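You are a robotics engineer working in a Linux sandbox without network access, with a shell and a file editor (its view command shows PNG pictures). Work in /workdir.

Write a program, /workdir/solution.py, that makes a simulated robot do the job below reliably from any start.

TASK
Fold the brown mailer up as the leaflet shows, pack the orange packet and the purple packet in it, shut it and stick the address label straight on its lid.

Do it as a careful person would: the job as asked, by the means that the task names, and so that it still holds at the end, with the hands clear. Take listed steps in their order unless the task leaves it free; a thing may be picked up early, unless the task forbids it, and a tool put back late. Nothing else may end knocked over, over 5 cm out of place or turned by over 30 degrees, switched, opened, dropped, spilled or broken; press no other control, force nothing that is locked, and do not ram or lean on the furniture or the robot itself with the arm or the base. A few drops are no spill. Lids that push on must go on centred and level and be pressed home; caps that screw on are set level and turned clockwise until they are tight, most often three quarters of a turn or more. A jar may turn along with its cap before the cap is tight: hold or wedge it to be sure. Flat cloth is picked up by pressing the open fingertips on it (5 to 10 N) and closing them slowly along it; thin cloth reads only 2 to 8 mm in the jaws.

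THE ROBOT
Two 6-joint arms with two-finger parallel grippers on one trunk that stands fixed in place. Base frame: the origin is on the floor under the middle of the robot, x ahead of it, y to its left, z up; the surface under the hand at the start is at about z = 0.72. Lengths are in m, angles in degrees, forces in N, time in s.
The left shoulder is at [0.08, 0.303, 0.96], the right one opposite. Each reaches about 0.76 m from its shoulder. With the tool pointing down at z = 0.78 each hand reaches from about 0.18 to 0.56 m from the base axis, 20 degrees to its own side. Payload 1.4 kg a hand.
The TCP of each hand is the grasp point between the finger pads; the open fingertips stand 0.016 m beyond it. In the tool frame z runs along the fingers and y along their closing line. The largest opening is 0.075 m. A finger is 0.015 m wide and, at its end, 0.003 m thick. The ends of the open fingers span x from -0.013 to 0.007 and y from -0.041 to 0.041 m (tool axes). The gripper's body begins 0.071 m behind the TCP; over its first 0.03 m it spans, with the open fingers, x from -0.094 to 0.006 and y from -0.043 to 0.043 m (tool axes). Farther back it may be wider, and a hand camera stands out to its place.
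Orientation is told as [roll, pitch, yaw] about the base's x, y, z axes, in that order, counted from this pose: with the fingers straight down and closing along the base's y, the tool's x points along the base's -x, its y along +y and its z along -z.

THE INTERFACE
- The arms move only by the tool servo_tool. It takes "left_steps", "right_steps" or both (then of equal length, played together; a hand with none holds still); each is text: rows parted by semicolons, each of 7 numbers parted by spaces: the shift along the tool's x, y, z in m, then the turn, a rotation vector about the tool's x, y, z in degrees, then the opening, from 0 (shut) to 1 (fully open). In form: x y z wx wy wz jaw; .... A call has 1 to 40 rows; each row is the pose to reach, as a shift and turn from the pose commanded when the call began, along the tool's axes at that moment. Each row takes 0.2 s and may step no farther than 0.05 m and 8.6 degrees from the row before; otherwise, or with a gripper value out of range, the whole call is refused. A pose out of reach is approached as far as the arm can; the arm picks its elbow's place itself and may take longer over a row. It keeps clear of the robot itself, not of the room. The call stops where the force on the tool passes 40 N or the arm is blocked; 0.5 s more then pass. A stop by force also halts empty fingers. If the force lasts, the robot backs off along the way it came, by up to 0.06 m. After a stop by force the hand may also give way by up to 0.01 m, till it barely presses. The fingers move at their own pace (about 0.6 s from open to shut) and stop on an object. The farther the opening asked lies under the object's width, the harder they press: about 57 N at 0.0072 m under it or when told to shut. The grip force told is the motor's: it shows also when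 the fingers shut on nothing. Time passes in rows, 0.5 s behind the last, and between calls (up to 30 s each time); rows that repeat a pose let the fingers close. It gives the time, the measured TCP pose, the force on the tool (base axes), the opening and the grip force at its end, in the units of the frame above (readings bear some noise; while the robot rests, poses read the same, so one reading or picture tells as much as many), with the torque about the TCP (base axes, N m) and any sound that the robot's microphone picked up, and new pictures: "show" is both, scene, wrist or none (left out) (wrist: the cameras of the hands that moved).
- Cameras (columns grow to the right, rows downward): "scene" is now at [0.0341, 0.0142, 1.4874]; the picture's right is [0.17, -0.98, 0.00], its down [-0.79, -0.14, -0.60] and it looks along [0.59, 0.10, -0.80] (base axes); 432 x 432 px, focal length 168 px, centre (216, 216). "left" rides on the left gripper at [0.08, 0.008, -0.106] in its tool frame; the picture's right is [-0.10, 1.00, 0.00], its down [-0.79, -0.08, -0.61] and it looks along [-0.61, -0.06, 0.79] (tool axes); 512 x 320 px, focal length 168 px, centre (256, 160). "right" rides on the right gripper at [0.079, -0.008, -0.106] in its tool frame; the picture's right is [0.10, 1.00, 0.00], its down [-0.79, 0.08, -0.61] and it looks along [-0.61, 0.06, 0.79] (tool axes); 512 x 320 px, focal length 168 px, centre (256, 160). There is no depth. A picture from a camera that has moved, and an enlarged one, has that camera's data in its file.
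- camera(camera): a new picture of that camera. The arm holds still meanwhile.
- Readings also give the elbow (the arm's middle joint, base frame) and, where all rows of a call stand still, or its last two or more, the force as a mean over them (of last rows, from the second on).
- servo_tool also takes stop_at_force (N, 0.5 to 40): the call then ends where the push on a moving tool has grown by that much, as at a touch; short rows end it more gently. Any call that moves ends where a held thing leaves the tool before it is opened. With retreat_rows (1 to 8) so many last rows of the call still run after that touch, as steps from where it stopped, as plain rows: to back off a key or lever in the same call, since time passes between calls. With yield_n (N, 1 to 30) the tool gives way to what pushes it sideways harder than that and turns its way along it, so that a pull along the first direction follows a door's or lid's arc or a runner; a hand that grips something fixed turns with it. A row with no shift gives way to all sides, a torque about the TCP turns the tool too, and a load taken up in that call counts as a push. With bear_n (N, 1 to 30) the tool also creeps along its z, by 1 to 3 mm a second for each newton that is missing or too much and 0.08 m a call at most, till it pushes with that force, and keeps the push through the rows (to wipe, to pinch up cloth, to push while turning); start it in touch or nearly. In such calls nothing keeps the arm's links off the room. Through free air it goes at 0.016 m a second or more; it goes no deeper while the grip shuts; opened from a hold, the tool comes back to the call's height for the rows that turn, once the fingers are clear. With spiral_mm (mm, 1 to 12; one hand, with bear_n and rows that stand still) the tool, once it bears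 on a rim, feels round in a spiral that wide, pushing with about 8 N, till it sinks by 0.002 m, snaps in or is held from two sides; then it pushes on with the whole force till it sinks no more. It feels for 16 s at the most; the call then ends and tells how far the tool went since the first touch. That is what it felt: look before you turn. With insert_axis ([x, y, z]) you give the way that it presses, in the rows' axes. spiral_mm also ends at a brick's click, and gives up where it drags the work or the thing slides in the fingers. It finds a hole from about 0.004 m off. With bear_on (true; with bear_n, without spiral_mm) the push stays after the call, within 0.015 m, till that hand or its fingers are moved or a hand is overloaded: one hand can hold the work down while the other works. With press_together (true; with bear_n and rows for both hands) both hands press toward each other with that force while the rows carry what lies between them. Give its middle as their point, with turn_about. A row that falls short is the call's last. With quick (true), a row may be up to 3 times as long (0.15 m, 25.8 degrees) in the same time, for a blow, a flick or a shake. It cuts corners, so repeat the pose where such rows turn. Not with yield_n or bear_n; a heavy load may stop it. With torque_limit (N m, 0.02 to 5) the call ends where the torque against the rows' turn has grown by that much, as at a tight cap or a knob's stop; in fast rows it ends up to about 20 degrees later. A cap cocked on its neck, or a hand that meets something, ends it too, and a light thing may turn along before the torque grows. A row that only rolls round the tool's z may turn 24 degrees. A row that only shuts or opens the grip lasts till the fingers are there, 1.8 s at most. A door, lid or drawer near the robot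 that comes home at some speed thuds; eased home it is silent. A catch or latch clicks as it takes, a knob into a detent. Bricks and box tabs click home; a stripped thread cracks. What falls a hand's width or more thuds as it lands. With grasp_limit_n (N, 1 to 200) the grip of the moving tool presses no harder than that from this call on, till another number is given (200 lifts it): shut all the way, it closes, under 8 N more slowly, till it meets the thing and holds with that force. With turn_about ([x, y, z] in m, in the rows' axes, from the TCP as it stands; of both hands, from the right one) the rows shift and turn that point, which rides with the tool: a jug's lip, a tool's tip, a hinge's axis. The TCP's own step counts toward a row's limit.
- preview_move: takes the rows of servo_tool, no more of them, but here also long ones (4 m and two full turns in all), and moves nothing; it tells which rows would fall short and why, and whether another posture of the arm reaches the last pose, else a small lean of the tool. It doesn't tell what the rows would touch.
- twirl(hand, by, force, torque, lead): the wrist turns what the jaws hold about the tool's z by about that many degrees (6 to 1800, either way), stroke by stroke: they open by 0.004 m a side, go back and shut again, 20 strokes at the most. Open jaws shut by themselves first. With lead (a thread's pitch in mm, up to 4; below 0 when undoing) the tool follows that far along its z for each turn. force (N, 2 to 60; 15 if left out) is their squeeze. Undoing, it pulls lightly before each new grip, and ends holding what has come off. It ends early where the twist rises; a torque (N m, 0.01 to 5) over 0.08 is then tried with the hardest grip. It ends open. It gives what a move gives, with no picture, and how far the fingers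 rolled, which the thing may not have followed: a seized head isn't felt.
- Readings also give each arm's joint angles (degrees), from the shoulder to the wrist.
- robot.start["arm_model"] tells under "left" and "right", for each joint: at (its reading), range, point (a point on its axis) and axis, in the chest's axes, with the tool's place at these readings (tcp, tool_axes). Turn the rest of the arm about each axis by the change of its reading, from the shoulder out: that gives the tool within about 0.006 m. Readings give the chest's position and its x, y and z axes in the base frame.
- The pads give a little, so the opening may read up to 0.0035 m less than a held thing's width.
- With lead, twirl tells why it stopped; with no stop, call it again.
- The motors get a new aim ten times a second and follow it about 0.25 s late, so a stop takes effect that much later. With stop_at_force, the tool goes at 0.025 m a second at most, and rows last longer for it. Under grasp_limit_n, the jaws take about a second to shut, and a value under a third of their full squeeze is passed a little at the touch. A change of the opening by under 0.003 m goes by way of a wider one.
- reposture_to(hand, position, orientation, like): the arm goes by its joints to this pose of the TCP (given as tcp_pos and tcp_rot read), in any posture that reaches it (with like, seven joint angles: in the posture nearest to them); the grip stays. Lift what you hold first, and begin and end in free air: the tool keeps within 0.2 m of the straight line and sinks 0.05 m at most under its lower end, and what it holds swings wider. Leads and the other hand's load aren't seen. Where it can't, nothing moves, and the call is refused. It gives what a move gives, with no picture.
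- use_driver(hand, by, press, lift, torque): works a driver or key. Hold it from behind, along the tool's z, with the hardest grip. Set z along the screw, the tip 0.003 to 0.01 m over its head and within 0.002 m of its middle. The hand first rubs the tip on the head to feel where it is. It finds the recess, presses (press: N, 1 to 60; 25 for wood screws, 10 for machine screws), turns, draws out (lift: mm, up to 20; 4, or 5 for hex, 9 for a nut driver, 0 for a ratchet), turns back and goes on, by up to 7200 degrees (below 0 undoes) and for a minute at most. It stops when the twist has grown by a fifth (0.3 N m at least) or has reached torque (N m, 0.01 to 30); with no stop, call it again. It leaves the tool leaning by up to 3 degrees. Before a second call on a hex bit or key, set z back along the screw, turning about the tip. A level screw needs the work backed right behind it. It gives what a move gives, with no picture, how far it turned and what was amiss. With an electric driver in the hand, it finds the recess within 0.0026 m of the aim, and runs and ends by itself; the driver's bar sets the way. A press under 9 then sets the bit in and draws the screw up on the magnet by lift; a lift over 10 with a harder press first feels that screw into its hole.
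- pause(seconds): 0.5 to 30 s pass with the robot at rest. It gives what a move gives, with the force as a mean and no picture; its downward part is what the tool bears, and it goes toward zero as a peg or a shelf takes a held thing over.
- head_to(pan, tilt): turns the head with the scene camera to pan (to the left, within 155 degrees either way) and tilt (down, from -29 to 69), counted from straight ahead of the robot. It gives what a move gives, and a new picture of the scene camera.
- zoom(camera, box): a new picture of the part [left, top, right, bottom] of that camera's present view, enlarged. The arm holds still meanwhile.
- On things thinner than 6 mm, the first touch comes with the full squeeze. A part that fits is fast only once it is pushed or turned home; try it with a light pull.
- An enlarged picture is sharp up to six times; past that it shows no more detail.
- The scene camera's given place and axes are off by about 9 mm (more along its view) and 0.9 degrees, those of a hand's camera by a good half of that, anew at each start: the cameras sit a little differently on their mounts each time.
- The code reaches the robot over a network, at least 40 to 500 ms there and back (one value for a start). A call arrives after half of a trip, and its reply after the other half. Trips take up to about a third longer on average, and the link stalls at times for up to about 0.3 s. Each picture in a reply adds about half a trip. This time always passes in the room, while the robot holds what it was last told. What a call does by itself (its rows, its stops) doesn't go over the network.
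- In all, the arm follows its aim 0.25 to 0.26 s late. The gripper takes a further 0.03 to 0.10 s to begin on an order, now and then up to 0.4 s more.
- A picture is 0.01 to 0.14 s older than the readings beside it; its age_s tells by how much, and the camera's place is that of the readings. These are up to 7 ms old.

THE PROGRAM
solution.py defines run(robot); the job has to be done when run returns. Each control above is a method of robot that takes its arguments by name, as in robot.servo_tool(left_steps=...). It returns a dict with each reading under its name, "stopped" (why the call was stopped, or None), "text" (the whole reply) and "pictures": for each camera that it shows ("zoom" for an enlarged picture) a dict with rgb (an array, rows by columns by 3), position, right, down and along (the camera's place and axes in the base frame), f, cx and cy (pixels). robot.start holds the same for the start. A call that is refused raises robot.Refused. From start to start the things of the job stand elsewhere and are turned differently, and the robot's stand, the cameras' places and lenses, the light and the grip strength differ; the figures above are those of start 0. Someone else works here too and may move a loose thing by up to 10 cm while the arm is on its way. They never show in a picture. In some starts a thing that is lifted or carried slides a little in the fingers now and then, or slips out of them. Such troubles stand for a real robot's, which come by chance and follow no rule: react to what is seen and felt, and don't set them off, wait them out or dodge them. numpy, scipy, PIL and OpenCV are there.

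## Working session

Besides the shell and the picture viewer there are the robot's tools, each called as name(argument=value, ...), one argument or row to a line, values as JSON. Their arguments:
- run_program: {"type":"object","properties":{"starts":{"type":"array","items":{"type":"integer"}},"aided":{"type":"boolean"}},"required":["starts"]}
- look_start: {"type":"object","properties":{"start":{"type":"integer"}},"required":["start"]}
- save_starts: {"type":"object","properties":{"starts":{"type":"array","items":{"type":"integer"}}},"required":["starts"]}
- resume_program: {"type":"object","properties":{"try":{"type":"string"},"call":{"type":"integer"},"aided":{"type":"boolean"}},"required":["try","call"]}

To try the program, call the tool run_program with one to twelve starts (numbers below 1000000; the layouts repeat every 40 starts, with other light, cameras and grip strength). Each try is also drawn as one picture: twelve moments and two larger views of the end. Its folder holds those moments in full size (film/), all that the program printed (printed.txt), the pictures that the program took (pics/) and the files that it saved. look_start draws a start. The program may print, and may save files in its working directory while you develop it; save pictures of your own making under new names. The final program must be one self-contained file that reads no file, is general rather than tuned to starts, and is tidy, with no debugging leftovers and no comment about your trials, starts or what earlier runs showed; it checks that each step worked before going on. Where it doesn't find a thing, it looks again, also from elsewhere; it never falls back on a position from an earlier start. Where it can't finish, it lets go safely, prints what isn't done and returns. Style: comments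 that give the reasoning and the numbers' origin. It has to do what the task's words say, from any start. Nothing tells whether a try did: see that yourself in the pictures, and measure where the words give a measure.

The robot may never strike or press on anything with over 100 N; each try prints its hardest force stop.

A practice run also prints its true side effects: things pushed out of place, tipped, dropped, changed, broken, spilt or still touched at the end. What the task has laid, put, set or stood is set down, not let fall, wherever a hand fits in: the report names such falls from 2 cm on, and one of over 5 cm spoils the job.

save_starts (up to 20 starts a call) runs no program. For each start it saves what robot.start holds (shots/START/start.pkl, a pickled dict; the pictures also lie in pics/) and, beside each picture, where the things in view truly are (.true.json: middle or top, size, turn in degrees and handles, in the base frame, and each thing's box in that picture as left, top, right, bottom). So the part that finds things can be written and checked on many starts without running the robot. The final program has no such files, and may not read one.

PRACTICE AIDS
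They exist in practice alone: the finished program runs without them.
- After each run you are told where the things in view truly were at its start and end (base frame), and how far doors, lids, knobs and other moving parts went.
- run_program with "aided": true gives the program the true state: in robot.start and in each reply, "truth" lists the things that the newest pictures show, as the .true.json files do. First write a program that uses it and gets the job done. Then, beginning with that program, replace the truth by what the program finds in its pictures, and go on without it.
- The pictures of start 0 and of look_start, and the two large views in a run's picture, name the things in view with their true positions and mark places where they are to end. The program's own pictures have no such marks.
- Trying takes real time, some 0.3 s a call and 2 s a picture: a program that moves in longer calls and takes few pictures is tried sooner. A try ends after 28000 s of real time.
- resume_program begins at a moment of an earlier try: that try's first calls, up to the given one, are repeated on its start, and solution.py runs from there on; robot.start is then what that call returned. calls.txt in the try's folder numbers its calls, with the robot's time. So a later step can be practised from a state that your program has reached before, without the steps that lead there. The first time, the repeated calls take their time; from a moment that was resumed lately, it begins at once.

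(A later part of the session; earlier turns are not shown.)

run_program(
  starts=[139,110,116,146,137,145,153,121,122,123,126,127],
  aided=true,
)

```text
start 139: the program ran to its end; ended at 1270 s after 612 calls; force stops 1, the hardest at 40 N; side effects: none; picture: runs/143_start139/film.png
truly, at the start (base frame, m): brown mailer middle [0.528, 0.09, 0.721], turned 123.0 degrees; orange packet middle [0.692, 0.199, 0.728], turned 155.0 degrees; brown mailer inside top [0.525, 0.087, 0.723], turned 123.0 degrees; purple packet middle [0.624, 0.329, 0.728], turned 163.0 degrees; address label middle [0.464, -0.233, 0.795], turned -91.0 degrees; brown mailer tuck flap middle [0.333, -0.038, 0.721], turned to -0.0 degrees (shut 90.0, open 0.0); brown mailer lid middle [0.395, 0.003, 0.721], turned to -0.0 degrees (shut 90.0, open 0.0); brown mailer left lid wing middle [0.445, -0.074, 0.721], turned to 0.0 degrees (shut 90.0, open 0.0); brown mailer right lid wing middle [0.344, 0.08, 0.721], turned to 0.0 degrees (shut 90.0, open 0.0); brown mailer back wall middle [0.461, 0.046, 0.721], turned to -0.0 degrees (shut 90.0, open 0.0); brown mailer left back ear middle [0.518, -0.039, 0.721], turned to 0.0 degrees (shut 90.0, open 0.0); brown mailer right back ear middle [0.406, 0.133, 0.721], turned to 0.0 degrees (shut 90.0, open 0.0); label feeder middle [0.512, -0.234, 0.757], turned -91.0 degrees; brown mailer right inner wall middle [0.434, 0.234, 0.721], turned to 0.0 degrees (shut 90.0, open 0.0); brown mailer right wall top middle [0.451, 0.208, 0.721], turned to 0.0 degrees (shut 90.0, open 0.0); brown mailer right outer wall middle [0.467, 0.183, 0.721], turned to -0.0 degrees (shut 90.0, open 0.0)
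truly, at the end (base frame, m): brown mailer middle [0.414, -0.015, 0.721], turned -66.0 degrees; purple packet middle [0.418, -0.021, 0.747], turned 114.0 degrees; address label middle [0.423, -0.034, 0.776], turned -67.0 degrees; die spring middle [0.41, -0.584, 0.73], turned -90.0 degrees; die spring middle [0.41, -0.636, 0.73], turned -90.0 degrees; side guide middle [0.5, -0.56, 0.728], turned -90.0 degrees; die spring middle [0.41, -0.688, 0.73], turned -90.0 degrees; side guide middle [0.5, -0.61, 0.728], turned -90.0 degrees; axle cap middle [0.495, 0.634, 0.742], turned 81.0 degrees; label feeder middle [0.512, -0.234, 0.757], turned -91.0 degrees; die spring middle [0.41, -0.74, 0.73], turned -90.0 degrees; pressure bar middle [0.505, -0.67, 0.726], turned -90.0 degrees; bobbin cradle middle [0.515, 0.68, 0.73], turned -90.0 degrees; feed block middle [0.605, -0.575, 0.738], turned -90.0 degrees; pressure bar middle [0.505, -0.73, 0.726], turned -90.0 degrees; brown mailer right front ear middle [0.418, -0.101, 0.749], turned to 89.4 degrees (shut 90.0, open 0.0)
truly, parts that move: brown mailer tuck flap turns from 90 (shut) to 0 (open) degrees: -0 at the start, -2 to 123.8 on the way, 83.7 at the end; brown mailer lid turns from 90 (shut) to 0 (open) degrees: -0 at the start, -5.4 to 95.4 on the way, 95.3 at the end; brown mailer left lid wing turns from 90 (shut) to 0 (open) degrees: 0 at the start, 0 to 165.9 on the way, 97.6 at the end; brown mailer right lid wing turns from 90 (shut) to 0 (open) degrees: 0 at the start, -0.1 to 162.5 on the way, 93.2 at the end; brown mailer back wall turns from 90 (shut) to 0 (open) degrees: -0 at the start, -0.2 to 145.5 on the way, 87.3 at the end; brown mailer left back ear turns from 90 (shut) to 0 (open) degrees: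 0 at the start, -21.1 to 147.3 on the way, 89.4 at the end; brown mailer right back ear turns from 90 (shut) to 0 (open) degrees: 0 at the start, -21.1 to 152.7 on the way, 89.4 at the end; brown mailer right inner wall turns from 90 (shut) to 0 (open) degrees: 0 at the start, -3.1 to 99.1 on the way, 92.8 at the end

start 110: the program ran to its end; ended at 1292 s after 618 calls; force stops 0; side effects: none; picture: runs/143_start110/film.png
truly, at the start (base frame, m): brown mailer middle [0.374, 0.039, 0.721], turned -118.0 degrees; orange packet middle [0.335, 0.299, 0.728], turned -177.0 degrees; brown mailer inside top [0.378, 0.037, 0.723], turned -118.0 degrees; purple packet middle [0.612, 0.179, 0.728], turned -99.0 degrees; address label middle [0.57, -0.25, 0.795], turned -84.0 degrees; brown mailer right inner wall middle [0.293, -0.113, 0.721], turned to 0.0 degrees (shut 90.0, open 0.0); brown mailer right wall top middle [0.307, -0.086, 0.721], turned to 0.0 degrees (shut 90.0, open 0.0); brown mailer right outer wall middle [0.322, -0.059, 0.721], turned to -0.0 degrees (shut 90.0, open 0.0); brown mailer right back ear middle [0.395, -0.089, 0.721], turned to 0.0 degrees (shut 90.0, open 0.0); brown mailer right front ear middle [0.256, -0.015, 0.721], turned to -0.0 degrees (shut 90.0, open 0.0); brown mailer right lid wing middle [0.471, -0.117, 0.721], turned to 0.0 degrees (shut 90.0, open 0.0); brown mailer back wall middle [0.445, 0.001, 0.721], turned to -0.0 degrees (shut 90.0, open 0.0); brown mailer front wall middle [0.304, 0.077, 0.721], turned to 0.0 degrees (shut 90.0, open 0.0); pin cap middle [0.33, 0.535, 0.738], turned -47.0 degrees; brown mailer lid middle [0.514, -0.036, 0.721], turned to -0.0 degrees (shut 90.0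, open 0.0); wooden hub middle [0.34, 0.615, 0.746], turned -118.0 degrees
truly, at the end (base frame, m): brown mailer middle [0.408, -0.021, 0.721], turned -65.0 degrees; purple packet middle [0.409, -0.024, 0.747], turned 116.0 degrees; address label middle [0.42, -0.034, 0.776], turned -64.0 degrees; pin cap middle [0.33, 0.535, 0.738], turned -47.0 degrees; axle cap middle [0.395, 0.534, 0.742], turned 81.0 degrees; wooden hub middle [0.34, 0.615, 0.746], turned -118.0 degrees; bobbin cradle middle [0.415, 0.58, 0.73], turned -90.0 degrees; paper bobbin middle [0.47, 0.61, 0.777], turned -118.0 degrees; die spring middle [0.31, -0.684, 0.73], turned -90.0 degrees; side guide middle [0.4, -0.66, 0.728], turned -90.0 degrees; die spring middle [0.31, -0.736, 0.73], turned -90.0 degrees; side guide middle [0.4, -0.71, 0.728], turned -90.0 degrees; feed block middle [0.505, -0.675, 0.738], turned -90.0 degrees; die spring middle [0.31, -0.788, 0.73], turned -90.0 degrees; pressure bar middle [0.405, -0.77, 0.726], turned -90.0 degrees; brown mailer right front ear middle [0.414, -0.107, 0.749], turned to 89.4 degrees (shut 90.0, open 0.0)
truly, parts that move: brown mailer right inner wall turns from 90 (shut) to 0 (open) degrees: 0 at the start, -2.8 to 101.7 on the way, 96.2 at the end; brown mailer right wall top turns from 90 (shut) to 0 (open) degrees: 0 at the start, -0.8 to 98.9 on the way, 83 at the end; brown mailer right outer wall turns from 90 (shut) to 0 (open) degrees: -0 at the start, -1.3 to 90.5 on the way, 89.5 at the end; brown mailer right back ear turns from 90 (shut) to 0 (open) degrees: 0 at the start, -28.5 to 149.6 on the way, 89.4 at the end; brown mailer right front ear turns from 90 (shut) to 0 (open) degrees: -0 at the start, -30.2 to 154.4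 on the way, 89.4 at the end; brown mailer right lid wing turns from 90 (shut) to 0 (open) degrees: 0 at the start, 0 to 159.2 on the way, 91.2 at the end; brown mailer back wall turns from 90 (shut) to 0 (open) degrees: -0 at the start, -0.1 to 148.4 on the way, 88.6 at the end; brown mailer front wall turns from 90 (shut) to 0 (open) degrees: 0 at the start, 0 to 147.4 on the way, 86.8 at the end

start 116: the program ran to its end; ended at 1255 s after 573 calls; force stops 5, the hardest at 47 N; side effects: none; picture: runs/143_start116/film.png
truly, at the start (base frame, m): brown mailer middle [0.39, 0.114, 0.721], turned -97.0 degrees; orange packet middle [0.367, 0.425, 0.728], turned 56.0 degrees; brown mailer inside top [0.394, 0.113, 0.723], turned -97.0 degrees; purple packet middle [0.506, 0.352, 0.728], turned -88.0 degrees; address label middle [0.57, -0.181, 0.795], turned -98.0 degrees; brown mailer right front ear middle [0.3, 0.021, 0.721], turned to -0.0 degrees (shut 90.0, open 0.0); brown mailer left inner wall middle [0.411, 0.284, 0.721], turned to 0.0 degrees (shut 90.0, open 0.0); brown mailer left wall top middle [0.407, 0.254, 0.721], turned to 0.0 degrees (shut 90.0, open 0.0); brown mailer right wall top middle [0.373, -0.027, 0.721], turned to 0.0 degrees (shut 90.0, open 0.0); brown mailer right inner wall middle [0.37, -0.057, 0.721], turned to 0.0 degrees (shut 90.0, open 0.0); brown mailer right outer wall middle [0.377, 0.003, 0.721], turned to -0.0 degrees (shut 90.0, open 0.0); brown mailer left outer wall middle [0.403, 0.224, 0.721], turned to -0.0 degrees (shut 90.0, open 0.0); brown mailer left front ear middle [0.324, 0.225, 0.721], turned to -0.0 degrees (shut 90.0, open 0.0); brown mailer front wall middle [0.311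, 0.123, 0.721], turned to 0.0 degrees (shut 90.0, open 0.0); brown mailer left back ear middle [0.48, 0.206, 0.721], turned to 0.0 degrees (shut 90.0, open 0.0); brown mailer right back ear middle [0.456, 0.002, 0.721], turned to 0.0 degrees (shut 90.0, open 0.0)
truly, at the end (base frame, m): brown mailer middle [0.397, -0.028, 0.721], turned -69.0 degrees; purple packet middle [0.399, -0.032, 0.747], turned 112.0 degrees; address label middle [0.403, -0.047, 0.776], turned -69.0 degrees; die spring middle [0.31, -0.534, 0.73], turned -90.0 degrees; die spring middle [0.31, -0.586, 0.73], turned -90.0 degrees; side guide middle [0.4, -0.51, 0.728], turned -90.0 degrees; die spring middle [0.31, -0.638, 0.73], turned -90.0 degrees; side guide middle [0.4, -0.56, 0.728], turned -90.0 degrees; pin cap middle [0.33, 0.685, 0.738], turned -47.0 degrees; pressure bar middle [0.405, -0.62, 0.726], turned -90.0 degrees; die spring middle [0.31, -0.69, 0.73], turned -90.0 degrees; axle cap middle [0.395, 0.684, 0.742], turned 81.0 degrees; feed block middle [0.505, -0.525, 0.738], turned -90.0 degrees; pressure bar middle [0.405, -0.68, 0.726], turned -90.0 degrees; wooden hub middle [0.34, 0.765, 0.746], turned -118.0 degrees; slotted cheek middle [0.52, -0.615, 0.749], turned -90.0 degrees
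truly, parts that move: brown mailer right front ear turns from 90 (shut) to 0 (open) degrees: -0 at the start, -31 to 153.1 on the way, 89.5 at the end; brown mailer left inner wall turns from 90 (shut) to 0 (open) degrees: 0 at the start, -4.5 to 100.2 on the way, 95.7 at the end; brown mailer left wall top turns from 90 (shut) to 0 (open) degrees: 0 at the start, -0.6 to 98.9 on the way, 83.5 at the end; brown mailer right wall top turns from 90 (shut) to 0 (open) degrees: 0 at the start, -0.6 to 87.3 on the way, 83.5 at the end; brown mailer right inner wall turns from 90 (shut) to 0 (open) degrees: 0 at the start, -3.6 to 110.7 on the way, 95.7 at the end; brown mailer right outer wall turns from 90 (shut) to 0 (open) degrees: -0 at the start, -0.1 to 90.5 on the way, 89.5 at the end; brown mailer left outer wall turns from 90 (shut) to 0 (open) degrees: -0 at the start, -1 to 90.8 on the way, 89.5 at the end; brown mailer left front ear turns from 90 (shut) to 0 (open) degrees: -0 at the start, -31 to 157.6 on the way, 89.6 at the end

start 146: the program ran to its end; ended at 1219 s after 602 calls; force stops 2, the hardest at 44 N; side effects: none; picture: runs/143_start146/film.png
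truly, at the start (base frame, m): brown mailer middle [0.487, 0.09, 0.721], turned 57.0 degrees; orange packet middle [0.573, 0.487, 0.728], turned -154.0 degrees; brown mailer inside top [0.484, 0.092, 0.723], turned 57.0 degrees; purple packet middle [0.446, 0.356, 0.728], turned 130.0 degrees; address label middle [0.558, -0.204, 0.795], turned -104.0 degrees; pin cap middle [0.38, 0.685, 0.738], turned -47.0 degrees; brown mailer left inner wall middle [0.394, -0.055, 0.721], turned to 0.0 degrees (shut 90.0, open 0.0); brown mailer left back ear middle [0.366, 0.046, 0.721], turned to 0.0 degrees (shut 90.0, open 0.0); axle cap middle [0.445, 0.684, 0.742], turned 81.0 degrees; wooden hub middle [0.39, 0.765, 0.746], turned -118.0 degrees; brown mailer left wall top middle [0.41, -0.029, 0.721], turned to 0.0 degrees (shut 90.0, open 0.0); brown mailer left lid wing middle [0.304, 0.099, 0.721], turned to 0.0 degrees (shut 90.0, open 0.0); brown mailer left outer wall middle [0.427, -0.003, 0.721], turned to -0.0 degrees (shut 90.0, open 0.0); bobbin cradle middle [0.465, 0.73, 0.73], turned -90.0 degrees; brown mailer left front ear middle [0.497, -0.039, 0.721], turned to -0.0 degrees (shut 90.0, open 0.0); brown mailer back wall middle [0.42, 0.133, 0.721], turned to -0.0 degrees (shut 90.0, open 0.0)
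truly, at the end (base frame, m): brown mailer middle [0.392, -0.021, 0.721], turned -68.0 degrees; purple packet middle [0.39, -0.021, 0.747], turned 112.0 degrees; address label middle [0.398, -0.039, 0.776], turned -68.0 degrees; die spring middle [0.36, -0.534, 0.73], turned -90.0 degrees; die spring middle [0.36, -0.586, 0.73], turned -90.0 degrees; side guide middle [0.45, -0.51, 0.728], turned -90.0 degrees; die spring middle [0.36, -0.638, 0.73], turned -90.0 degrees; side guide middle [0.45, -0.56, 0.728], turned -90.0 degrees; die spring middle [0.36, -0.69, 0.73], turned -90.0 degrees; pressure bar middle [0.455, -0.62, 0.726], turned -90.0 degrees; axle cap middle [0.445, 0.684, 0.742], turned 81.0 degrees; pressure bar middle [0.455, -0.68, 0.726], turned -90.0 degrees; feed block middle [0.555, -0.525, 0.738], turned -90.0 degrees; slotted cheek middle [0.57, -0.615, 0.749], turned -90.0 degrees; bobbin cradle middle [0.465, 0.73, 0.73], turned -90.0 degrees; brown mailer right front ear middle [0.393, -0.107, 0.749], turned to 89.4 degrees (shut 90.0, open 0.0)
truly, parts that move: brown mailer left inner wall turns from 90 (shut) to 0 (open) degrees: 0 at the start, -3.2 to 111.3 on the way, 96.9 at the end; brown mailer left back ear turns from 90 (shut) to 0 (open) degrees: 0 at the start, -25.6 to 146.7 on the way, 89.4 at the end; brown mailer left wall top turns from 90 (shut) to 0 (open) degrees: 0 at the start, -0.2 to 98.6 on the way, 82.3 at the end; brown mailer left lid wing turns from 90 (shut) to 0 (open) degrees: 0 at the start, -0.1 to 165.1 on the way, 94.9 at the end; brown mailer left outer wall turns from 90 (shut) to 0 (open) degrees: -0 at the start, -0.1 to 91 on the way, 89.5 at the end; brown mailer left front ear turns from 90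 (shut) to 0 (open) degrees: -0 at the start, -27.9 to 158.2 on the way, 89.4 at the end; brown mailer back wall turns from 90 (shut) to 0 (open) degrees: -0 at the start, -0.2 to 147.1 on the way, 88.1 at the end; brown mailer tuck flap turns from 90 (shut) to 0 (open) degrees: -0 at the start, -0.8 to 126.8 on the way, 84.5 at the end

start 137: the program ran to its end; ended at 1427 s after 587 calls; force stops 1, the hardest at 40 N; side effects: none; picture: runs/143_start137/film.png
truly, at the start (base frame, m): brown mailer middle [0.335, -0.021, 0.721], turned -108.0 degrees; orange packet middle [0.264, 0.206, 0.728], turned 83.0 degrees; brown mailer inside top [0.338, -0.022, 0.723], turned -108.0 degrees; purple packet middle [0.362, 0.287, 0.728], turned -130.0 degrees; address label middle [0.292, -0.333, 0.795], turned -57.0 degrees; brown mailer right outer wall middle [0.301, -0.127, 0.721], turned to -0.0 degrees (shut 90.0, open 0.0); brown mailer right wall top middle [0.291, -0.156, 0.721], turned to 0.0 degrees (shut 90.0, open 0.0); brown mailer right back ear middle [0.378, -0.143, 0.721], turned to 0.0 degrees (shut 90.0, open 0.0); brown mailer right front ear middle [0.228, -0.095, 0.721], turned to -0.0 degrees (shut 90.0, open 0.0); brown mailer right inner wall middle [0.282, -0.185, 0.721], turned to 0.0 degrees (shut 90.0, open 0.0); brown mailer back wall middle [0.411, -0.045, 0.721], turned to -0.0 degrees (shut 90.0, open 0.0); brown mailer front wall middle [0.259, 0.003, 0.721], turned to 0.0 degrees (shut 90.0, open 0.0); brown mailer left front ear middle [0.291, 0.101, 0.721], turned to -0.0 degrees (shut 90.0, open 0.0); brown mailer left inner wall middle [0.387, 0.143, 0.721], turned to 0.0 degrees (shut 90.0,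 open 0.0); brown mailer left wall top middle [0.378, 0.114, 0.721], turned to 0.0 degrees (shut 90.0, open 0.0); brown mailer right lid wing middle [0.458, -0.157, 0.721], turned to 0.0 degrees (shut 90.0, open 0.0)
truly, at the end (base frame, m): brown mailer middle [0.393, -0.035, 0.721], turned -66.0 degrees; purple packet middle [0.396, -0.038, 0.747], turned 113.0 degrees; address label middle [0.403, -0.05, 0.776], turned -66.0 degrees; axle cap middle [0.295, 0.584, 0.742], turned 81.0 degrees; pin cap middle [0.23, 0.585, 0.738], turned -47.0 degrees; label feeder middle [0.333, -0.307, 0.757], turned -57.0 degrees; side guide middle [0.3, -0.61, 0.728], turned -90.0 degrees; die spring middle [0.21, -0.634, 0.73], turned -90.0 degrees; paper bobbin middle [0.37, 0.66, 0.777], turned -118.0 degrees; bobbin cradle middle [0.315, 0.63, 0.73], turned -90.0 degrees; wooden hub middle [0.24, 0.665, 0.746], turned -118.0 degrees; side guide middle [0.3, -0.66, 0.728], turned -90.0 degrees; die spring middle [0.21, -0.686, 0.73], turned -90.0 degrees; feed block middle [0.405, -0.625, 0.738], turned -90.0 degrees; pressure bar middle [0.305, -0.72, 0.726], turned -90.0 degrees; die spring middle [0.21, -0.738, 0.73], turned -90.0 degrees
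truly, parts that move: brown mailer right outer wall turns from 90 (shut) to 0 (open) degrees: -0 at the start, -0.4 to 90.5 on the way, 89.5 at the end; brown mailer right wall top turns from 90 (shut) to 0 (open) degrees: 0 at the start, -0.8 to 97.6 on the way, 80.1 at the end; brown mailer right back ear turns from 90 (shut) to 0 (open) degrees: 0 at the start, -16.7 to 153.8 on the way, 89.4 at the end; brown mailer right front ear turns from 90 (shut) to 0 (open) degrees: -0 at the start, -29.7 to 158.2 on the way, 89.4 at the end; brown mailer right inner wall turns from 90 (shut) to 0 (open) degrees: 0 at the start, -1.8 to 110.6 on the way, 99 at the end; brown mailer back wall turns from 90 (shut) to 0 (open) degrees: -0 at the start, -0 to 143.7 on the way, 87.8 at the end; brown mailer front wall turns from 90 (shut) to 0 (open) degrees: 0 at the start, 0 to 147.3 on the way, 85.7 at the end; brown mailer left front ear turns from 90 (shut) to 0 (open) degrees: -0 at the start, -29.7 to 152.6 on the way, 89.4 at the end

start 145: the program ran to its end; ended at 1316 s after 658 calls; force stops 0; side effects: none; picture: runs/143_start145/film.png
truly, at the start (base frame, m): brown mailer middle [0.375, -0.019, 0.721], turned -14.0 degrees; orange packet middle [0.558, 0.291, 0.728], turned -128.0 degrees; brown mailer inside top [0.376, -0.015, 0.723], turned -14.0 degrees; purple packet middle [0.275, 0.292, 0.728], turned -151.0 degrees; address label middle [0.332, -0.317, 0.795], turned -61.0 degrees; brown mailer front wall middle [0.355, -0.096, 0.721], turned to 0.0 degrees (shut 90.0, open 0.0); brown mailer left front ear middle [0.256, -0.07, 0.721], turned to -0.0 degrees (shut 90.0, open 0.0); brown mailer left outer wall middle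 [0.267, 0.009, 0.721], turned to -0.0 degrees (shut 90.0, open 0.0); brown mailer left wall top middle [0.237, 0.016, 0.721], turned to 0.0 degrees (shut 90.0, open 0.0); brown mailer right front ear middle [0.455, -0.12, 0.721], turned to -0.0 degrees (shut 90.0, open 0.0); brown mailer left lid wing middle [0.325, 0.158, 0.721], turned to 0.0 degrees (shut 90.0, open 0.0); brown mailer back wall middle [0.395, 0.059, 0.721], turned to -0.0 degrees (shut 90.0, open 0.0); brown mailer left inner wall middle [0.208, 0.024, 0.721], turned to 0.0 degrees (shut 90.0, open 0.0); brown mailer left back ear middle [0.295, 0.083, 0.721], turned to 0.0 degrees (shut 90.0, open 0.0); brown mailer right outer wall middle [0.482, -0.046, 0.721], turned to -0.0 degrees (shut 90.0, open 0.0); brown mailer right wall top middle [0.512, -0.054, 0.721], turned to 0.0 degrees (shut 90.0, open 0.0)
truly, at the end (base frame, m): brown mailer middle [0.397, -0.02, 0.721], turned -65.0 degrees; purple packet middle [0.398, -0.025, 0.747], turned 115.0 degrees; address label middle [0.405, -0.038, 0.776], turned -66.0 degrees; pin cap middle [0.23, 0.585, 0.738], turned -47.0 degrees; axle cap middle [0.295, 0.584, 0.742], turned 81.0 degrees; side guide middle [0.3, -0.61, 0.728], turned -90.0 degrees; die spring middle [0.21, -0.634, 0.73], turned -90.0 degrees; label feeder middle [0.374, -0.294, 0.757], turned -61.0 degrees; wooden hub middle [0.24, 0.665, 0.746], turned -118.0 degrees; bobbin cradle middle [0.315, 0.63, 0.73], turned -90.0 degrees; paper bobbin middle [0.37, 0.66, 0.777], turned -118.0 degrees; side guide middle [0.3, -0.66, 0.728], turned -90.0 degrees; die spring middle [0.21, -0.686, 0.73], turned -90.0 degrees; feed block middle [0.405, -0.625, 0.738], turned -90.0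 degrees; pressure bar middle [0.305, -0.72, 0.726], turned -90.0 degrees; die spring middle [0.21, -0.738, 0.73], turned -90.0 degrees
truly, parts that move: brown mailer front wall turns from 90 (shut) to 0 (open) degrees: 0 at the start, 0 to 147.3 on the way, 86.3 at the end; brown mailer left front ear turns from 90 (shut) to 0 (open) degrees: -0 at the start, -30.1 to 158.2 on the way, 89.4 at the end; brown mailer left outer wall turns from 90 (shut) to 0 (open) degrees: -0 at the start, -0.1 to 90.9 on the way, 89.5 at the end; brown mailer left wall top turns from 90 (shut) to 0 (open) degrees: 0 at the start, -0.4 to 99 on the way, 84.2 at the end; brown mailer right front ear turns from 90 (shut) to 0 (open) degrees: -0 at the start, -30.1 to 152 on the way, 89.4 at the end; brown mailer left lid wing turns from 90 (shut) to 0 (open) degrees: 0 at the start, -0.1 to 165.2 on the way, 95.8 at the end; brown mailer back wall turns from 90 (shut) to 0 (open) degrees: -0 at the start, -0.2 to 148.2 on the way, 89.1 at the end; brown mailer left inner wall turns from 90 (shut) to 0 (open) degrees: 0 at the start, -2.3 to 100 on the way, 95 at the end

start 153: the program ran to its end; ended at 489 s after 326 calls; force stops 0; side effects: none; picture: runs/143_start153/film.png
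truly, at the start (base frame, m): brown mailer middle [0.355, -0.185, 0.721], turned 34.0 degrees; orange packet middle [0.398, 0.129, 0.728], turned 165.0 degrees; brown mailer inside top [0.353, -0.182, 0.723], turned 34.0 degrees; purple packet middle [0.557, 0.115, 0.728], turned -31.0 degrees; address label middle [0.36, -0.419, 0.795], turned -95.0 degrees; axle cap middle [0.345, 0.484, 0.742], turned 81.0 degrees; paper bobbin middle [0.42, 0.56, 0.777], turned -118.0 degrees; brown mailer front wall middle [0.4, -0.252, 0.721], turned to 0.0 degrees (shut 90.0, open 0.0); brown mailer left front ear middle [0.314, -0.308, 0.721], turned to -0.0 degrees (shut 90.0, open 0.0); pin cap middle [0.28, 0.485, 0.738], turned -47.0 degrees; label feeder middle [0.408, -0.423, 0.757], turned -95.0 degrees; bobbin cradle middle [0.365, 0.53, 0.73], turned -90.0 degrees; brown mailer left outer wall middle [0.263, -0.247, 0.721], turned to -0.0 degrees (shut 90.0, open 0.0); wooden hub middle [0.29, 0.565, 0.746], turned -118.0 degrees; brown mailer left wall top middle [0.237, -0.264, 0.721], turned to 0.0 degrees (shut 90.0, open 0.0); brown mailer right front ear middle [0.485, -0.194, 0.721], turned to -0.0 degrees (shut 90.0, open 0.0)
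truly, at the end (base frame, m): brown mailer middle [0.378, 0.13, 0.722], turned -84.0 degrees; orange packet middle [0.32, 0.397, 0.728], turned -163.0 degrees; brown mailer inside top [0.382, 0.131, 0.723], turned -84.0 degrees; purple packet middle [0.636, 0.306, 0.728], turned -23.0 degrees; address label middle [0.36, -0.419, 0.795], turned -95.0 degrees; brown mailer left front ear middle [0.289, 0.224, 0.722], turned to 0.5 degrees (shut 90.0, open 0.0); brown mailer left outer wall middle [0.367, 0.241, 0.722], turned to 0.2 degrees (shut 90.0, open 0.0); brown mailer left wall top middle [0.363, 0.271, 0.722], turned to -0.2 degrees (shut 90.0, open 0.0); brown mailer left inner wall middle [0.36, 0.301, 0.722], turned to 0.3 degrees (shut 90.0, open 0.0); brown mailer front wall middle [0.299, 0.122, 0.722], turned to 0.7 degrees (shut 90.0, open 0.0); brown mailer right inner wall middle [0.396, -0.041, 0.722], turned to 0.3 degrees (shut 90.0, open 0.0); brown mailer right wall top middle [0.393, -0.011, 0.722], turned to -0.3 degrees (shut 90.0, open 0.0); brown mailer right outer wall middle [0.39, 0.02, 0.722], turned to 0.2 degrees (shut 90.0, open 0.0); brown mailer right front ear middle [0.311, 0.02, 0.722], turned to 0.5 degrees (shut 90.0, open 0.0); brown mailer left back ear middle [0.446, 0.241, 0.722], turned to 0.3 degrees (shut 90.0, open 0.0); brown mailer right back ear middle [0.467, 0.036, 0.722], turned to 0.4 degrees (shut 90.0, open 0.0)
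truly, parts that move: brown mailer front wall turns from 90 (shut) to 0 (open) degrees: 0 at the start, 0 to 2.4 on the way, 0.7 at the end; brown mailer left front ear turns from 90 (shut) to 0 (open) degrees: -0 at the start, -0.1 to 0.5 on the way, 0.5 at the end; brown mailer left outer wall turns from 90 (shut) to 0 (open) degrees: -0 at the start, -0 to 0.4 on the way, 0.2 at the end; brown mailer left wall top turns from 90 (shut) to 0 (open) degrees: 0 at the start, -0.3 to 0 on the way, -0.2 at the end; brown mailer right front ear turns from 90 (shut) to 0 (open) degrees: -0 at the start, -0 to 0.5 on the way, 0.5 at the end; brown mailer left inner wall turns from 90 (shut) to 0 (open) degrees: 0 at the start, 0 to 0.4 on the way, 0.3 at the end; brown mailer lid turns from 90 (shut) to 0 (open) degrees: -0 at the start, -0.1 to -0 on the way, 0 at the end; brown mailer back wall turns from 90 (shut) to 0 (open) degrees: -0 at the start, -0.1 to 0.1 on the way, -0 at the end

start 121: the program ran to its end; ended at 1324 s after 548 calls; force stops 1, the hardest at 40 N; side effects: none; picture: runs/143_start121/film.png
truly, at the start (base frame, m): brown mailer middle [0.414, -0.024, 0.721], turned -91.0 degrees; orange packet middle [0.505, 0.259, 0.728], turned 54.0 degrees; brown mailer inside top [0.418, -0.024, 0.723], turned -91.0 degrees; purple packet middle [0.601, 0.2, 0.728], turned 85.0 degrees; address label middle [0.459, -0.368, 0.795], turned -84.0 degrees; pin cap middle [0.38, 0.535, 0.738], turned -47.0 degrees; wooden hub middle [0.39, 0.615, 0.746], turned -118.0 degrees; axle cap middle [0.445, 0.534, 0.742], turned 81.0 degrees; bobbin cradle middle [0.465, 0.58, 0.73], turned -90.0 degrees; paper bobbin middle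 [0.52, 0.61, 0.777], turned -118.0 degrees; brown mailer right front ear middle [0.333, -0.125, 0.721], turned to -0.0 degrees (shut 90.0, open 0.0); brown mailer right outer wall middle [0.412, -0.135, 0.721], turned to -0.0 degrees (shut 90.0, open 0.0); brown mailer right wall top middle [0.412, -0.166, 0.721], turned to 0.0 degrees (shut 90.0, open 0.0); brown mailer front wall middle [0.334, -0.023, 0.721], turned to 0.0 degrees (shut 90.0, open 0.0); brown mailer right inner wall middle [0.411, -0.196, 0.721], turned to 0.0 degrees (shut 90.0, open 0.0); brown mailer right back ear middle [0.491, -0.128, 0.721], turned to 0.0 degrees (shut 90.0, open 0.0)
truly, at the end (base frame, m): brown mailer middle [0.398, -0.015, 0.721], turned -64.0 degrees; purple packet middle [0.399, -0.018, 0.747], turned 117.0 degrees; address label middle [0.411, -0.03, 0.776], turned -63.0 degrees; wooden hub middle [0.39, 0.615, 0.746], turned -118.0 degrees; axle cap middle [0.445, 0.534, 0.742], turned 81.0 degrees; label feeder middle [0.507, -0.363, 0.757], turned -84.0 degrees; bobbin cradle middle [0.465, 0.58, 0.73], turned -90.0 degrees; die spring middle [0.36, -0.684, 0.73], turned -90.0 degrees; paper bobbin middle [0.52, 0.61, 0.777], turned -118.0 degrees; side guide middle [0.45, -0.66, 0.728], turned -90.0 degrees; die spring middle [0.36, -0.736, 0.73], turned -90.0 degrees; side guide middle [0.45, -0.71, 0.728], turned -90.0 degrees; die spring middle [0.36, -0.788, 0.73], turned -90.0 degrees; feed block middle [0.555, -0.675, 0.738], turned -90.0 degrees; brown mailer right wall top middle [0.432, -0.087, 0.777], turned to 80.9 degrees (shut 90.0, open 0.0)
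truly, parts that move: brown mailer right front ear turns from 90 (shut) to 0 (open) degrees: -0 at the start, -22.6 to 151.7 on the way, 89.4 at the end; brown mailer right outer wall turns from 90 (shut) to 0 (open) degrees: -0 at the start, -15.3 to 90.5 on the way, 89.5 at the end; brown mailer right wall top turns from 90 (shut) to 0 (open) degrees: 0 at the start, -0.6 to 96 on the way, 80.9 at the end; brown mailer front wall turns from 90 (shut) to 0 (open) degrees: 0 at the start, 0 to 144.4 on the way, 85.6 at the end; brown mailer right inner wall turns from 90 (shut) to 0 (open) degrees: 0 at the start, -4.8 to 111.7 on the way, 98.3 at the end; brown mailer right back ear turns from 90 (shut) to 0 (open) degrees: 0 at the start, -11.8 to 149.8 on the way, 89.4 at the end; brown mailer left front ear turns from 90 (shut) to 0 (open) degrees: -0 at the start, -22.6 to 155.9 on the way, 89.4 at the end; brown mailer left outer wall turns from 90 (shut) to 0 (open) degrees: -0 at the start, -0.1 to 91.1 on the way, 89.5 at the end

start 122: the program ran to its end; ended at 1078 s after 516 calls; force stops 0; side effects: none; picture: runs/143_start122/film.png
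truly, at the start (base frame, m): brown mailer middle [0.384, -0.038, 0.721], turned 55.0 degrees; orange packet middle [0.4, 0.294, 0.728], turned 25.0 degrees; brown mailer inside top [0.381, -0.035, 0.723], turned 55.0 degrees; purple packet middle [0.611, 0.237, 0.728], turned -175.0 degrees; address label middle [0.361, -0.4, 0.795], turned -65.0 degrees; brown mailer left outer wall middle [0.321, -0.129, 0.721], turned to -0.0 degrees (shut 90.0, open 0.0); brown mailer left wall top middle [0.304, -0.154, 0.721], turned to 0.0 degrees (shut 90.0, open 0.0); brown mailer left back ear middle [0.261, -0.077, 0.721], turned to 0.0 degrees (shut 90.0, open 0.0); brown mailer left inner wall middle [0.286, -0.179, 0.721], turned to 0.0 degrees (shut 90.0, open 0.0); brown mailer left front ear middle [0.391, -0.167, 0.721], turned to -0.0 degrees (shut 90.0, open 0.0); brown mailer back wall middle [0.318, 0.008, 0.721], turned to -0.0 degrees (shut 90.0, open 0.0); brown mailer front wall middle [0.45, -0.083, 0.721], turned to 0.0 degrees (shut 90.0, open 0.0); brown mailer left lid wing middle [0.201, -0.023, 0.721], turned to 0.0 degrees (shut 90.0, open 0.0); brown mailer lid middle [0.254, 0.053, 0.721], turned to -0.0 degrees (shut 90.0, open 0.0); brown mailer right lid wing middle [0.306, 0.129, 0.721], turned to 0.0 degrees (shut 90.0, open 0.0); brown mailer tuck flap middle [0.193, 0.095, 0.721], turned to -0.0 degrees (shut 90.0, open 0.0)
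truly, at the end (base frame, m): brown mailer middle [0.4, -0.028, 0.721], turned -69.0 degrees; purple packet middle [0.4, -0.036, 0.747], turned 110.0 degrees; address label middle [0.405, -0.047, 0.776], turned -69.0 degrees; wooden hub middle [0.34, 0.565, 0.746], turned -118.0 degrees; axle cap middle [0.395, 0.484, 0.742], turned 81.0 degrees; label feeder middle [0.405, -0.38, 0.757], turned -65.0 degrees; bobbin cradle middle [0.415, 0.53, 0.73], turned -90.0 degrees; paper bobbin middle [0.47, 0.56, 0.777], turned -118.0 degrees; die spring middle [0.31, -0.734, 0.73], turned -90.0 degrees; side guide middle [0.4, -0.71, 0.728], turned -90.0 degrees; die spring middle [0.31, -0.786, 0.73], turned -90.0 degrees; side guide middle [0.4, -0.76, 0.728], turned -90.0 degrees; brown mailer right front ear middle [0.399, -0.114, 0.749], turned to 89.4 degrees (shut 90.0, open 0.0); brown mailer right wall top middle [0.429, -0.102, 0.777], turned to 82.9 degrees (shut 90.0, open 0.0); feed block middle [0.505, -0.725, 0.738], turned -90.0 degrees
truly, parts that move: brown mailer left outer wall turns from 90 (shut) to 0 (open) degrees: -0 at the start, -0.1 to 90.7 on the way, 89.5 at the end; brown mailer left wall top turns from 90 (shut) to 0 (open) degrees: 0 at the start, -0.3 to 99 on the way, 81.1 at the end; brown mailer left back ear turns from 90 (shut) to 0 (open) degrees: 0 at the start, -27.8 to 156.4 on the way, 89.4 at the end; brown mailer left inner wall turns from 90 (shut) to 0 (open) degrees: 0 at the start, -3.8 to 100 on the way, 98.1 at the end; brown mailer left front ear turns from 90 (shut) to 0 (open) degrees: -0 at the start, -23.2 to 154.3 on the way, 89.4 at the end; brown mailer back wall turns from 90 (shut) to 0 (open) degrees: -0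 at the start, -0.2 to 148.2 on the way, 88.4 at the end; brown mailer front wall turns from 90 (shut) to 0 (open) degrees: 0 at the start, 0 to 144.6 on the way, 86 at the end; brown mailer left lid wing turns from 90 (shut) to 0 (open) degrees: 0 at the start, 0 to 165.9 on the way, 97.5 at the end

start 123: the program ran to its end; ended at 704 s after 369 calls; force stops 2, the hardest at 45 N; side effects: ord mailer is still touched; picture: runs/143_start123/film.png
truly, at the start (base frame, m): brown mailer middle [0.45, -0.208, 0.721], turned 12.0 degrees; orange packet middle [0.48, 0.285, 0.728], turned 177.0 degrees; brown mailer inside top [0.449, -0.204, 0.723], turned 12.0 degrees; purple packet middle [0.553, 0.083, 0.728], turned 143.0 degrees; address label middle [0.468, -0.42, 0.795], turned -90.0 degrees; brown mailer tuck flap middle [0.403, 0.02, 0.721], turned to -0.0 degrees (shut 90.0, open 0.0); brown mailer left lid wing middle [0.328, -0.071, 0.721], turned to 0.0 degrees (shut 90.0, open 0.0); brown mailer lid middle [0.418, -0.053, 0.721], turned to -0.0 degrees (shut 90.0, open 0.0); brown mailer left wall top middle [0.311, -0.237, 0.721], turned to 0.0 degrees (shut 90.0, open 0.0); brown mailer left inner wall middle [0.281, -0.243, 0.721], turned to 0.0 degrees (shut 90.0, open 0.0); brown mailer left outer wall middle [0.341, -0.231, 0.721], turned to -0.0 degrees (shut 90.0, open 0.0); brown mailer left front ear middle [0.365, -0.306, 0.721], turned to -0.0 degrees (shut 90.0, open 0.0); brown mailer left back ear middle [0.333, -0.152, 0.721], turned to 0.0 degrees (shut 90.0, open 0.0); brown mailer right lid wing middle [0.508, -0.034, 0.721], turned to 0.0 degrees (shut 90.0, open 0.0); brown mailer back wall middle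 [0.434, -0.13, 0.721], turned to -0.0 degrees (shut 90.0, open 0.0); brown mailer front wall middle [0.466, -0.286, 0.721], turned to 0.0 degrees (shut 90.0, open 0.0)
truly, at the end (base frame, m): brown mailer middle [0.379, 0.031, 0.721], turned -89.0 degrees; orange packet middle [0.48, 0.301, 0.728], turned 179.0 degrees; brown mailer inside top [0.383, 0.031, 0.723], turned -89.0 degrees; purple packet middle [0.638, 0.228, 0.728], turned 151.0 degrees; brown mailer back wall middle [0.439, 0.032, 0.748], turned to 74.3 degrees (shut 90.0, open 0.0); brown mailer left outer wall middle [0.377, 0.142, 0.722], turned to 0.1 degrees (shut 90.0, open 0.0); brown mailer front wall middle [0.302, 0.03, 0.734], turned to 26.7 degrees (shut 90.0, open 0.0); brown mailer left back ear middle [0.44, 0.135, 0.746], turned to -9.4 degrees (shut 90.0, open 0.0); brown mailer left front ear middle [0.301, 0.132, 0.732], turned to -2.5 degrees (shut 90.0, open 0.0); brown mailer left wall top middle [0.376, 0.173, 0.722], turned to -0.1 degrees (shut 90.0, open 0.0); brown mailer lid middle [0.46, 0.033, 0.824], turned to 0.5 degrees (shut 90.0, open 0.0); brown mailer right back ear middle [0.418, -0.049, 0.753], turned to 87.3 degrees (shut 90.0, open 0.0); brown mailer left lid wing middle [0.458, 0.125, 0.824], turned to 1.2 degrees (shut 90.0, open 0.0); brown mailer right inner wall middle [0.382, -0.141, 0.722], turned to 0.4 degrees (shut 90.0, open 0.0); brown mailer right wall top middle [0.382, -0.111, 0.722], turned to 0.1 degrees (shut 90.0, open 0.0); brown mailer right outer wall middle [0.381, -0.08, 0.722], turned to 0.1 degrees (shut 90.0, open 0.0)
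truly, parts that move: brown mailer tuck flap turns from 90 (shut) to 0 (open) degrees: -0 at the start, -0 to 0.5 on the way, 0.3 at the end; brown mailer left lid wing turns from 90 (shut) to 0 (open) degrees: 0 at the start, -0.1 to 3.8 on the way, 1.2 at the end; brown mailer lid turns from 90 (shut) to 0 (open) degrees: -0 at the start, -0 to 9 on the way, 0.5 at the end; brown mailer left wall top turns from 90 (shut) to 0 (open) degrees: 0 at the start, -0.4 to 0.7 on the way, -0.1 at the end; brown mailer left inner wall turns from 90 (shut) to 0 (open) degrees: 0 at the start, 0 to 0.8 on the way, 0.7 at the end; brown mailer left outer wall turns from 90 (shut) to 0 (open) degrees: -0 at the start, -0.7 to 0.6 on the way, 0.1 at the end; brown mailer left front ear turns from 90 (shut) to 0 (open) degrees: -0 at the start, -27.9 to 0.2 on the way, -2.5 at the end; brown mailer left back ear turns from 90 (shut) to 0 (open) degrees: 0 at the start, -24.2 to 0.3 on the way, -9.4 at the end

start 126: the program ran to its end; ended at 1091 s after 532 calls; force stops 2, the hardest at 43 N; side effects: none; picture: runs/143_start126/film.png
truly, at the start (base frame, m): brown mailer middle [0.409, 0.051, 0.721], turned 177.0 degrees; orange packet middle [0.338, 0.323, 0.728], turned 137.0 degrees; brown mailer inside top [0.409, 0.047, 0.723], turned 177.0 degrees; purple packet middle [0.56, 0.264, 0.728], turned 38.0 degrees; address label middle [0.495, -0.254, 0.795], turned -83.0 degrees; brown mailer right front ear middle [0.31, 0.135, 0.721], turned to -0.0 degrees (shut 90.0, open 0.0); brown mailer front wall middle [0.413, 0.131, 0.721], turned to 0.0 degrees (shut 90.0, open 0.0); brown mailer right back ear middle [0.302, -0.022,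 0.721], turned to 0.0 degrees (shut 90.0, open 0.0); brown mailer right lid wing middle [0.309, -0.103, 0.721], turned to 0.0 degrees (shut 90.0, open 0.0); brown mailer right outer wall middle [0.298, 0.057, 0.721], turned to -0.0 degrees (shut 90.0, open 0.0); brown mailer right wall top middle [0.267, 0.058, 0.721], turned to -0.0 degrees (shut 90.0, open 0.0); brown mailer right inner wall middle [0.237, 0.06, 0.721], turned to -0.0 degrees (shut 90.0, open 0.0); brown mailer back wall middle [0.405, -0.029, 0.721], turned to -0.0 degrees (shut 90.0, open 0.0); brown mailer lid middle [0.401, -0.107, 0.721], turned to -0.0 degrees (shut 90.0, open 0.0); brown mailer left front ear middle [0.516, 0.124, 0.721], turned to -0.0 degrees (shut 90.0, open 0.0); brown mailer tuck flap middle [0.397, -0.182, 0.721], turned to -0.0 degrees (shut 90.0, open 0.0)
truly, at the end (base frame, m): brown mailer middle [0.402, -0.022, 0.721], turned -66.0 degrees; purple packet middle [0.403, -0.029, 0.747], turned -67.0 degrees; address label middle [0.412, -0.039, 0.776], turned -66.0 degrees; die spring middle [0.31, -0.584, 0.73], turned -90.0 degrees; side guide middle [0.4, -0.56, 0.728], turned -90.0 degrees; die spring middle [0.31, -0.636, 0.73], turned -90.0 degrees; axle cap middle [0.395, 0.634, 0.742], turned 81.0 degrees; side guide middle [0.4, -0.61, 0.728], turned -90.0 degrees; die spring middle [0.31, -0.688, 0.73], turned -90.0 degrees; wooden hub middle [0.34, 0.715, 0.746], turned -118.0 degrees; pressure bar middle [0.405, -0.67, 0.726], turned -90.0 degrees; feed block middle [0.505, -0.575, 0.738], turned -90.0 degrees; bobbin cradle middle [0.415, 0.68, 0.73], turned -90.0 degrees; die spring middle [0.31, -0.74, 0.73], turned -90.0 degrees; paper bobbin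 middle [0.47, 0.71, 0.777], turned -118.0 degrees; pressure bar middle [0.405, -0.73, 0.726], turned -90.0 degrees
truly, parts that move: brown mailer right front ear turns from 90 (shut) to 0 (open) degrees: -0 at the start, -27.9 to 155.7 on the way, 89.4 at the end; brown mailer front wall turns from 90 (shut) to 0 (open) degrees: 0 at the start, 0 to 146.8 on the way, 86.1 at the end; brown mailer right back ear turns from 90 (shut) to 0 (open) degrees: 0 at the start, -18.1 to 151.4 on the way, 89.4 at the end; brown mailer right lid wing turns from 90 (shut) to 0 (open) degrees: 0 at the start, 0 to 161.1 on the way, 93 at the end; brown mailer right outer wall turns from 90 (shut) to 0 (open) degrees: -0 at the start, -0.5 to 90.6 on the way, 89.5 at the end; brown mailer right wall top turns from 90 (shut) to 0 (open) degrees: -0 at the start, -0.6 to 97.7 on the way, 81.5 at the end; brown mailer right inner wall turns from 90 (shut) to 0 (open) degrees: -0 at the start, -5.1 to 99.9 on the way, 97.7 at the end; brown mailer back wall turns from 90 (shut) to 0 (open) degrees: -0 at the start, -0.1 to 144.3 on the way, 87.6 at the end

start 127: the program ran to its end; ended at 1197 s after 615 calls; force stops 1, the hardest at 40 N; side effects: none; picture: runs/143_start127/film.png
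truly, at the start (base frame, m): brown mailer middle [0.349, -0.099, 0.721], turned -102.0 degrees; orange packet middle [0.34, 0.253, 0.728], turned -144.0 degrees; brown mailer inside top [0.353, -0.1, 0.723], turned -102.0 degrees; purple packet middle [0.603, 0.149, 0.728], turned 100.0 degrees; address label middle [0.411, -0.373, 0.795], turned -103.0 degrees; brown mailer left inner wall middle [0.385, 0.069, 0.721], turned to 0.0 degrees (shut 90.0, open 0.0); brown mailer left wall top middle [0.379, 0.04, 0.721], turned to 0.0 degrees (shut 90.0, open 0.0); brown mailer left front ear middle [0.294, 0.018, 0.721], turned to -0.0 degrees (shut 90.0, open 0.0); brown mailer left outer wall middle [0.373, 0.01, 0.721], turned to -0.0 degrees (shut 90.0, open 0.0); brown mailer left back ear middle [0.448, -0.015, 0.721], turned to 0.0 degrees (shut 90.0, open 0.0); brown mailer right front ear middle [0.251, -0.183, 0.721], turned to -0.0 degrees (shut 90.0, open 0.0); brown mailer front wall middle [0.271, -0.082, 0.721], turned to 0.0 degrees (shut 90.0, open 0.0); brown mailer right outer wall middle [0.326, -0.207, 0.721], turned to -0.0 degrees (shut 90.0, open 0.0); brown mailer right wall top middle [0.319, -0.238, 0.721], turned to 0.0 degrees (shut 90.0, open 0.0); brown mailer right inner wall middle [0.313, -0.267, 0.721], turned to 0.0 degrees (shut 90.0, open 0.0); brown mailer right back ear middle [0.405, -0.216, 0.721], turned to 0.0 degrees (shut 90.0, open 0.0)
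truly, at the end (base frame, m): brown mailer middle [0.398, -0.029, 0.721], turned -69.0 degrees; orange packet middle [0.403, -0.035, 0.731], turned 109.0 degrees; purple packet middle [0.399, -0.04, 0.747], turned 110.0 degrees; address label middle [0.404, -0.048, 0.776], turned -69.0 degrees; pin cap middle [0.28, 0.535, 0.738], turned -47.0 degrees; axle cap middle [0.345, 0.534, 0.742], turned 81.0 degrees; wooden hub middle [0.29, 0.615, 0.746], turned -118.0 degrees; bobbin cradle middle [0.365, 0.58, 0.73], turned -90.0 degrees; paper bobbin middle [0.42, 0.61, 0.777], turned -118.0 degrees; label feeder middle [0.458, -0.384, 0.757], turned -103.0 degrees; die spring middle [0.26, -0.684, 0.73], turned -90.0 degrees; side guide middle [0.35, -0.66, 0.728], turned -90.0 degrees; side guide middle [0.35, -0.71, 0.728], turned -90.0 degrees; die spring middle [0.26, -0.736, 0.73], turned -90.0 degrees; feed block middle [0.455, -0.675, 0.738], turned -90.0 degrees; die spring middle [0.26, -0.788, 0.73], turned -90.0 degrees
truly, parts that move: brown mailer left inner wall turns from 90 (shut) to 0 (open) degrees: 0 at the start, -5.8 to 98.9 on the way, 94.3 at the end; brown mailer left wall top turns from 90 (shut) to 0 (open) degrees: 0 at the start, -0.4 to 97.7 on the way, 84.9 at the end; brown mailer left front ear turns from 90 (shut) to 0 (open) degrees: -0 at the start, -26.1 to 152.9 on the way, 89.4 at the end; brown mailer left outer wall turns from 90 (shut) to 0 (open) degrees: -0 at the start, -0.1 to 91.2 on the way, 89.5 at the end; brown mailer left back ear turns from 90 (shut) to 0 (open) degrees: 0 at the start, -16.2 to 154.4 on the way, 89.4 at the end; brown mailer right front ear turns from 90 (shut) to 0 (open) degrees: -0 at the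 start, -26.1 to 151.3 on the way, 89.4 at the end; brown mailer front wall turns from 90 (shut) to 0 (open) degrees: 0 at the start, 0 to 145.6 on the way, 85.9 at the end; brown mailer right outer wall turns from 90 (shut) to 0 (open) degrees: -0 at the start, -0.1 to 90.5 on the way, 89.5 at the end
```

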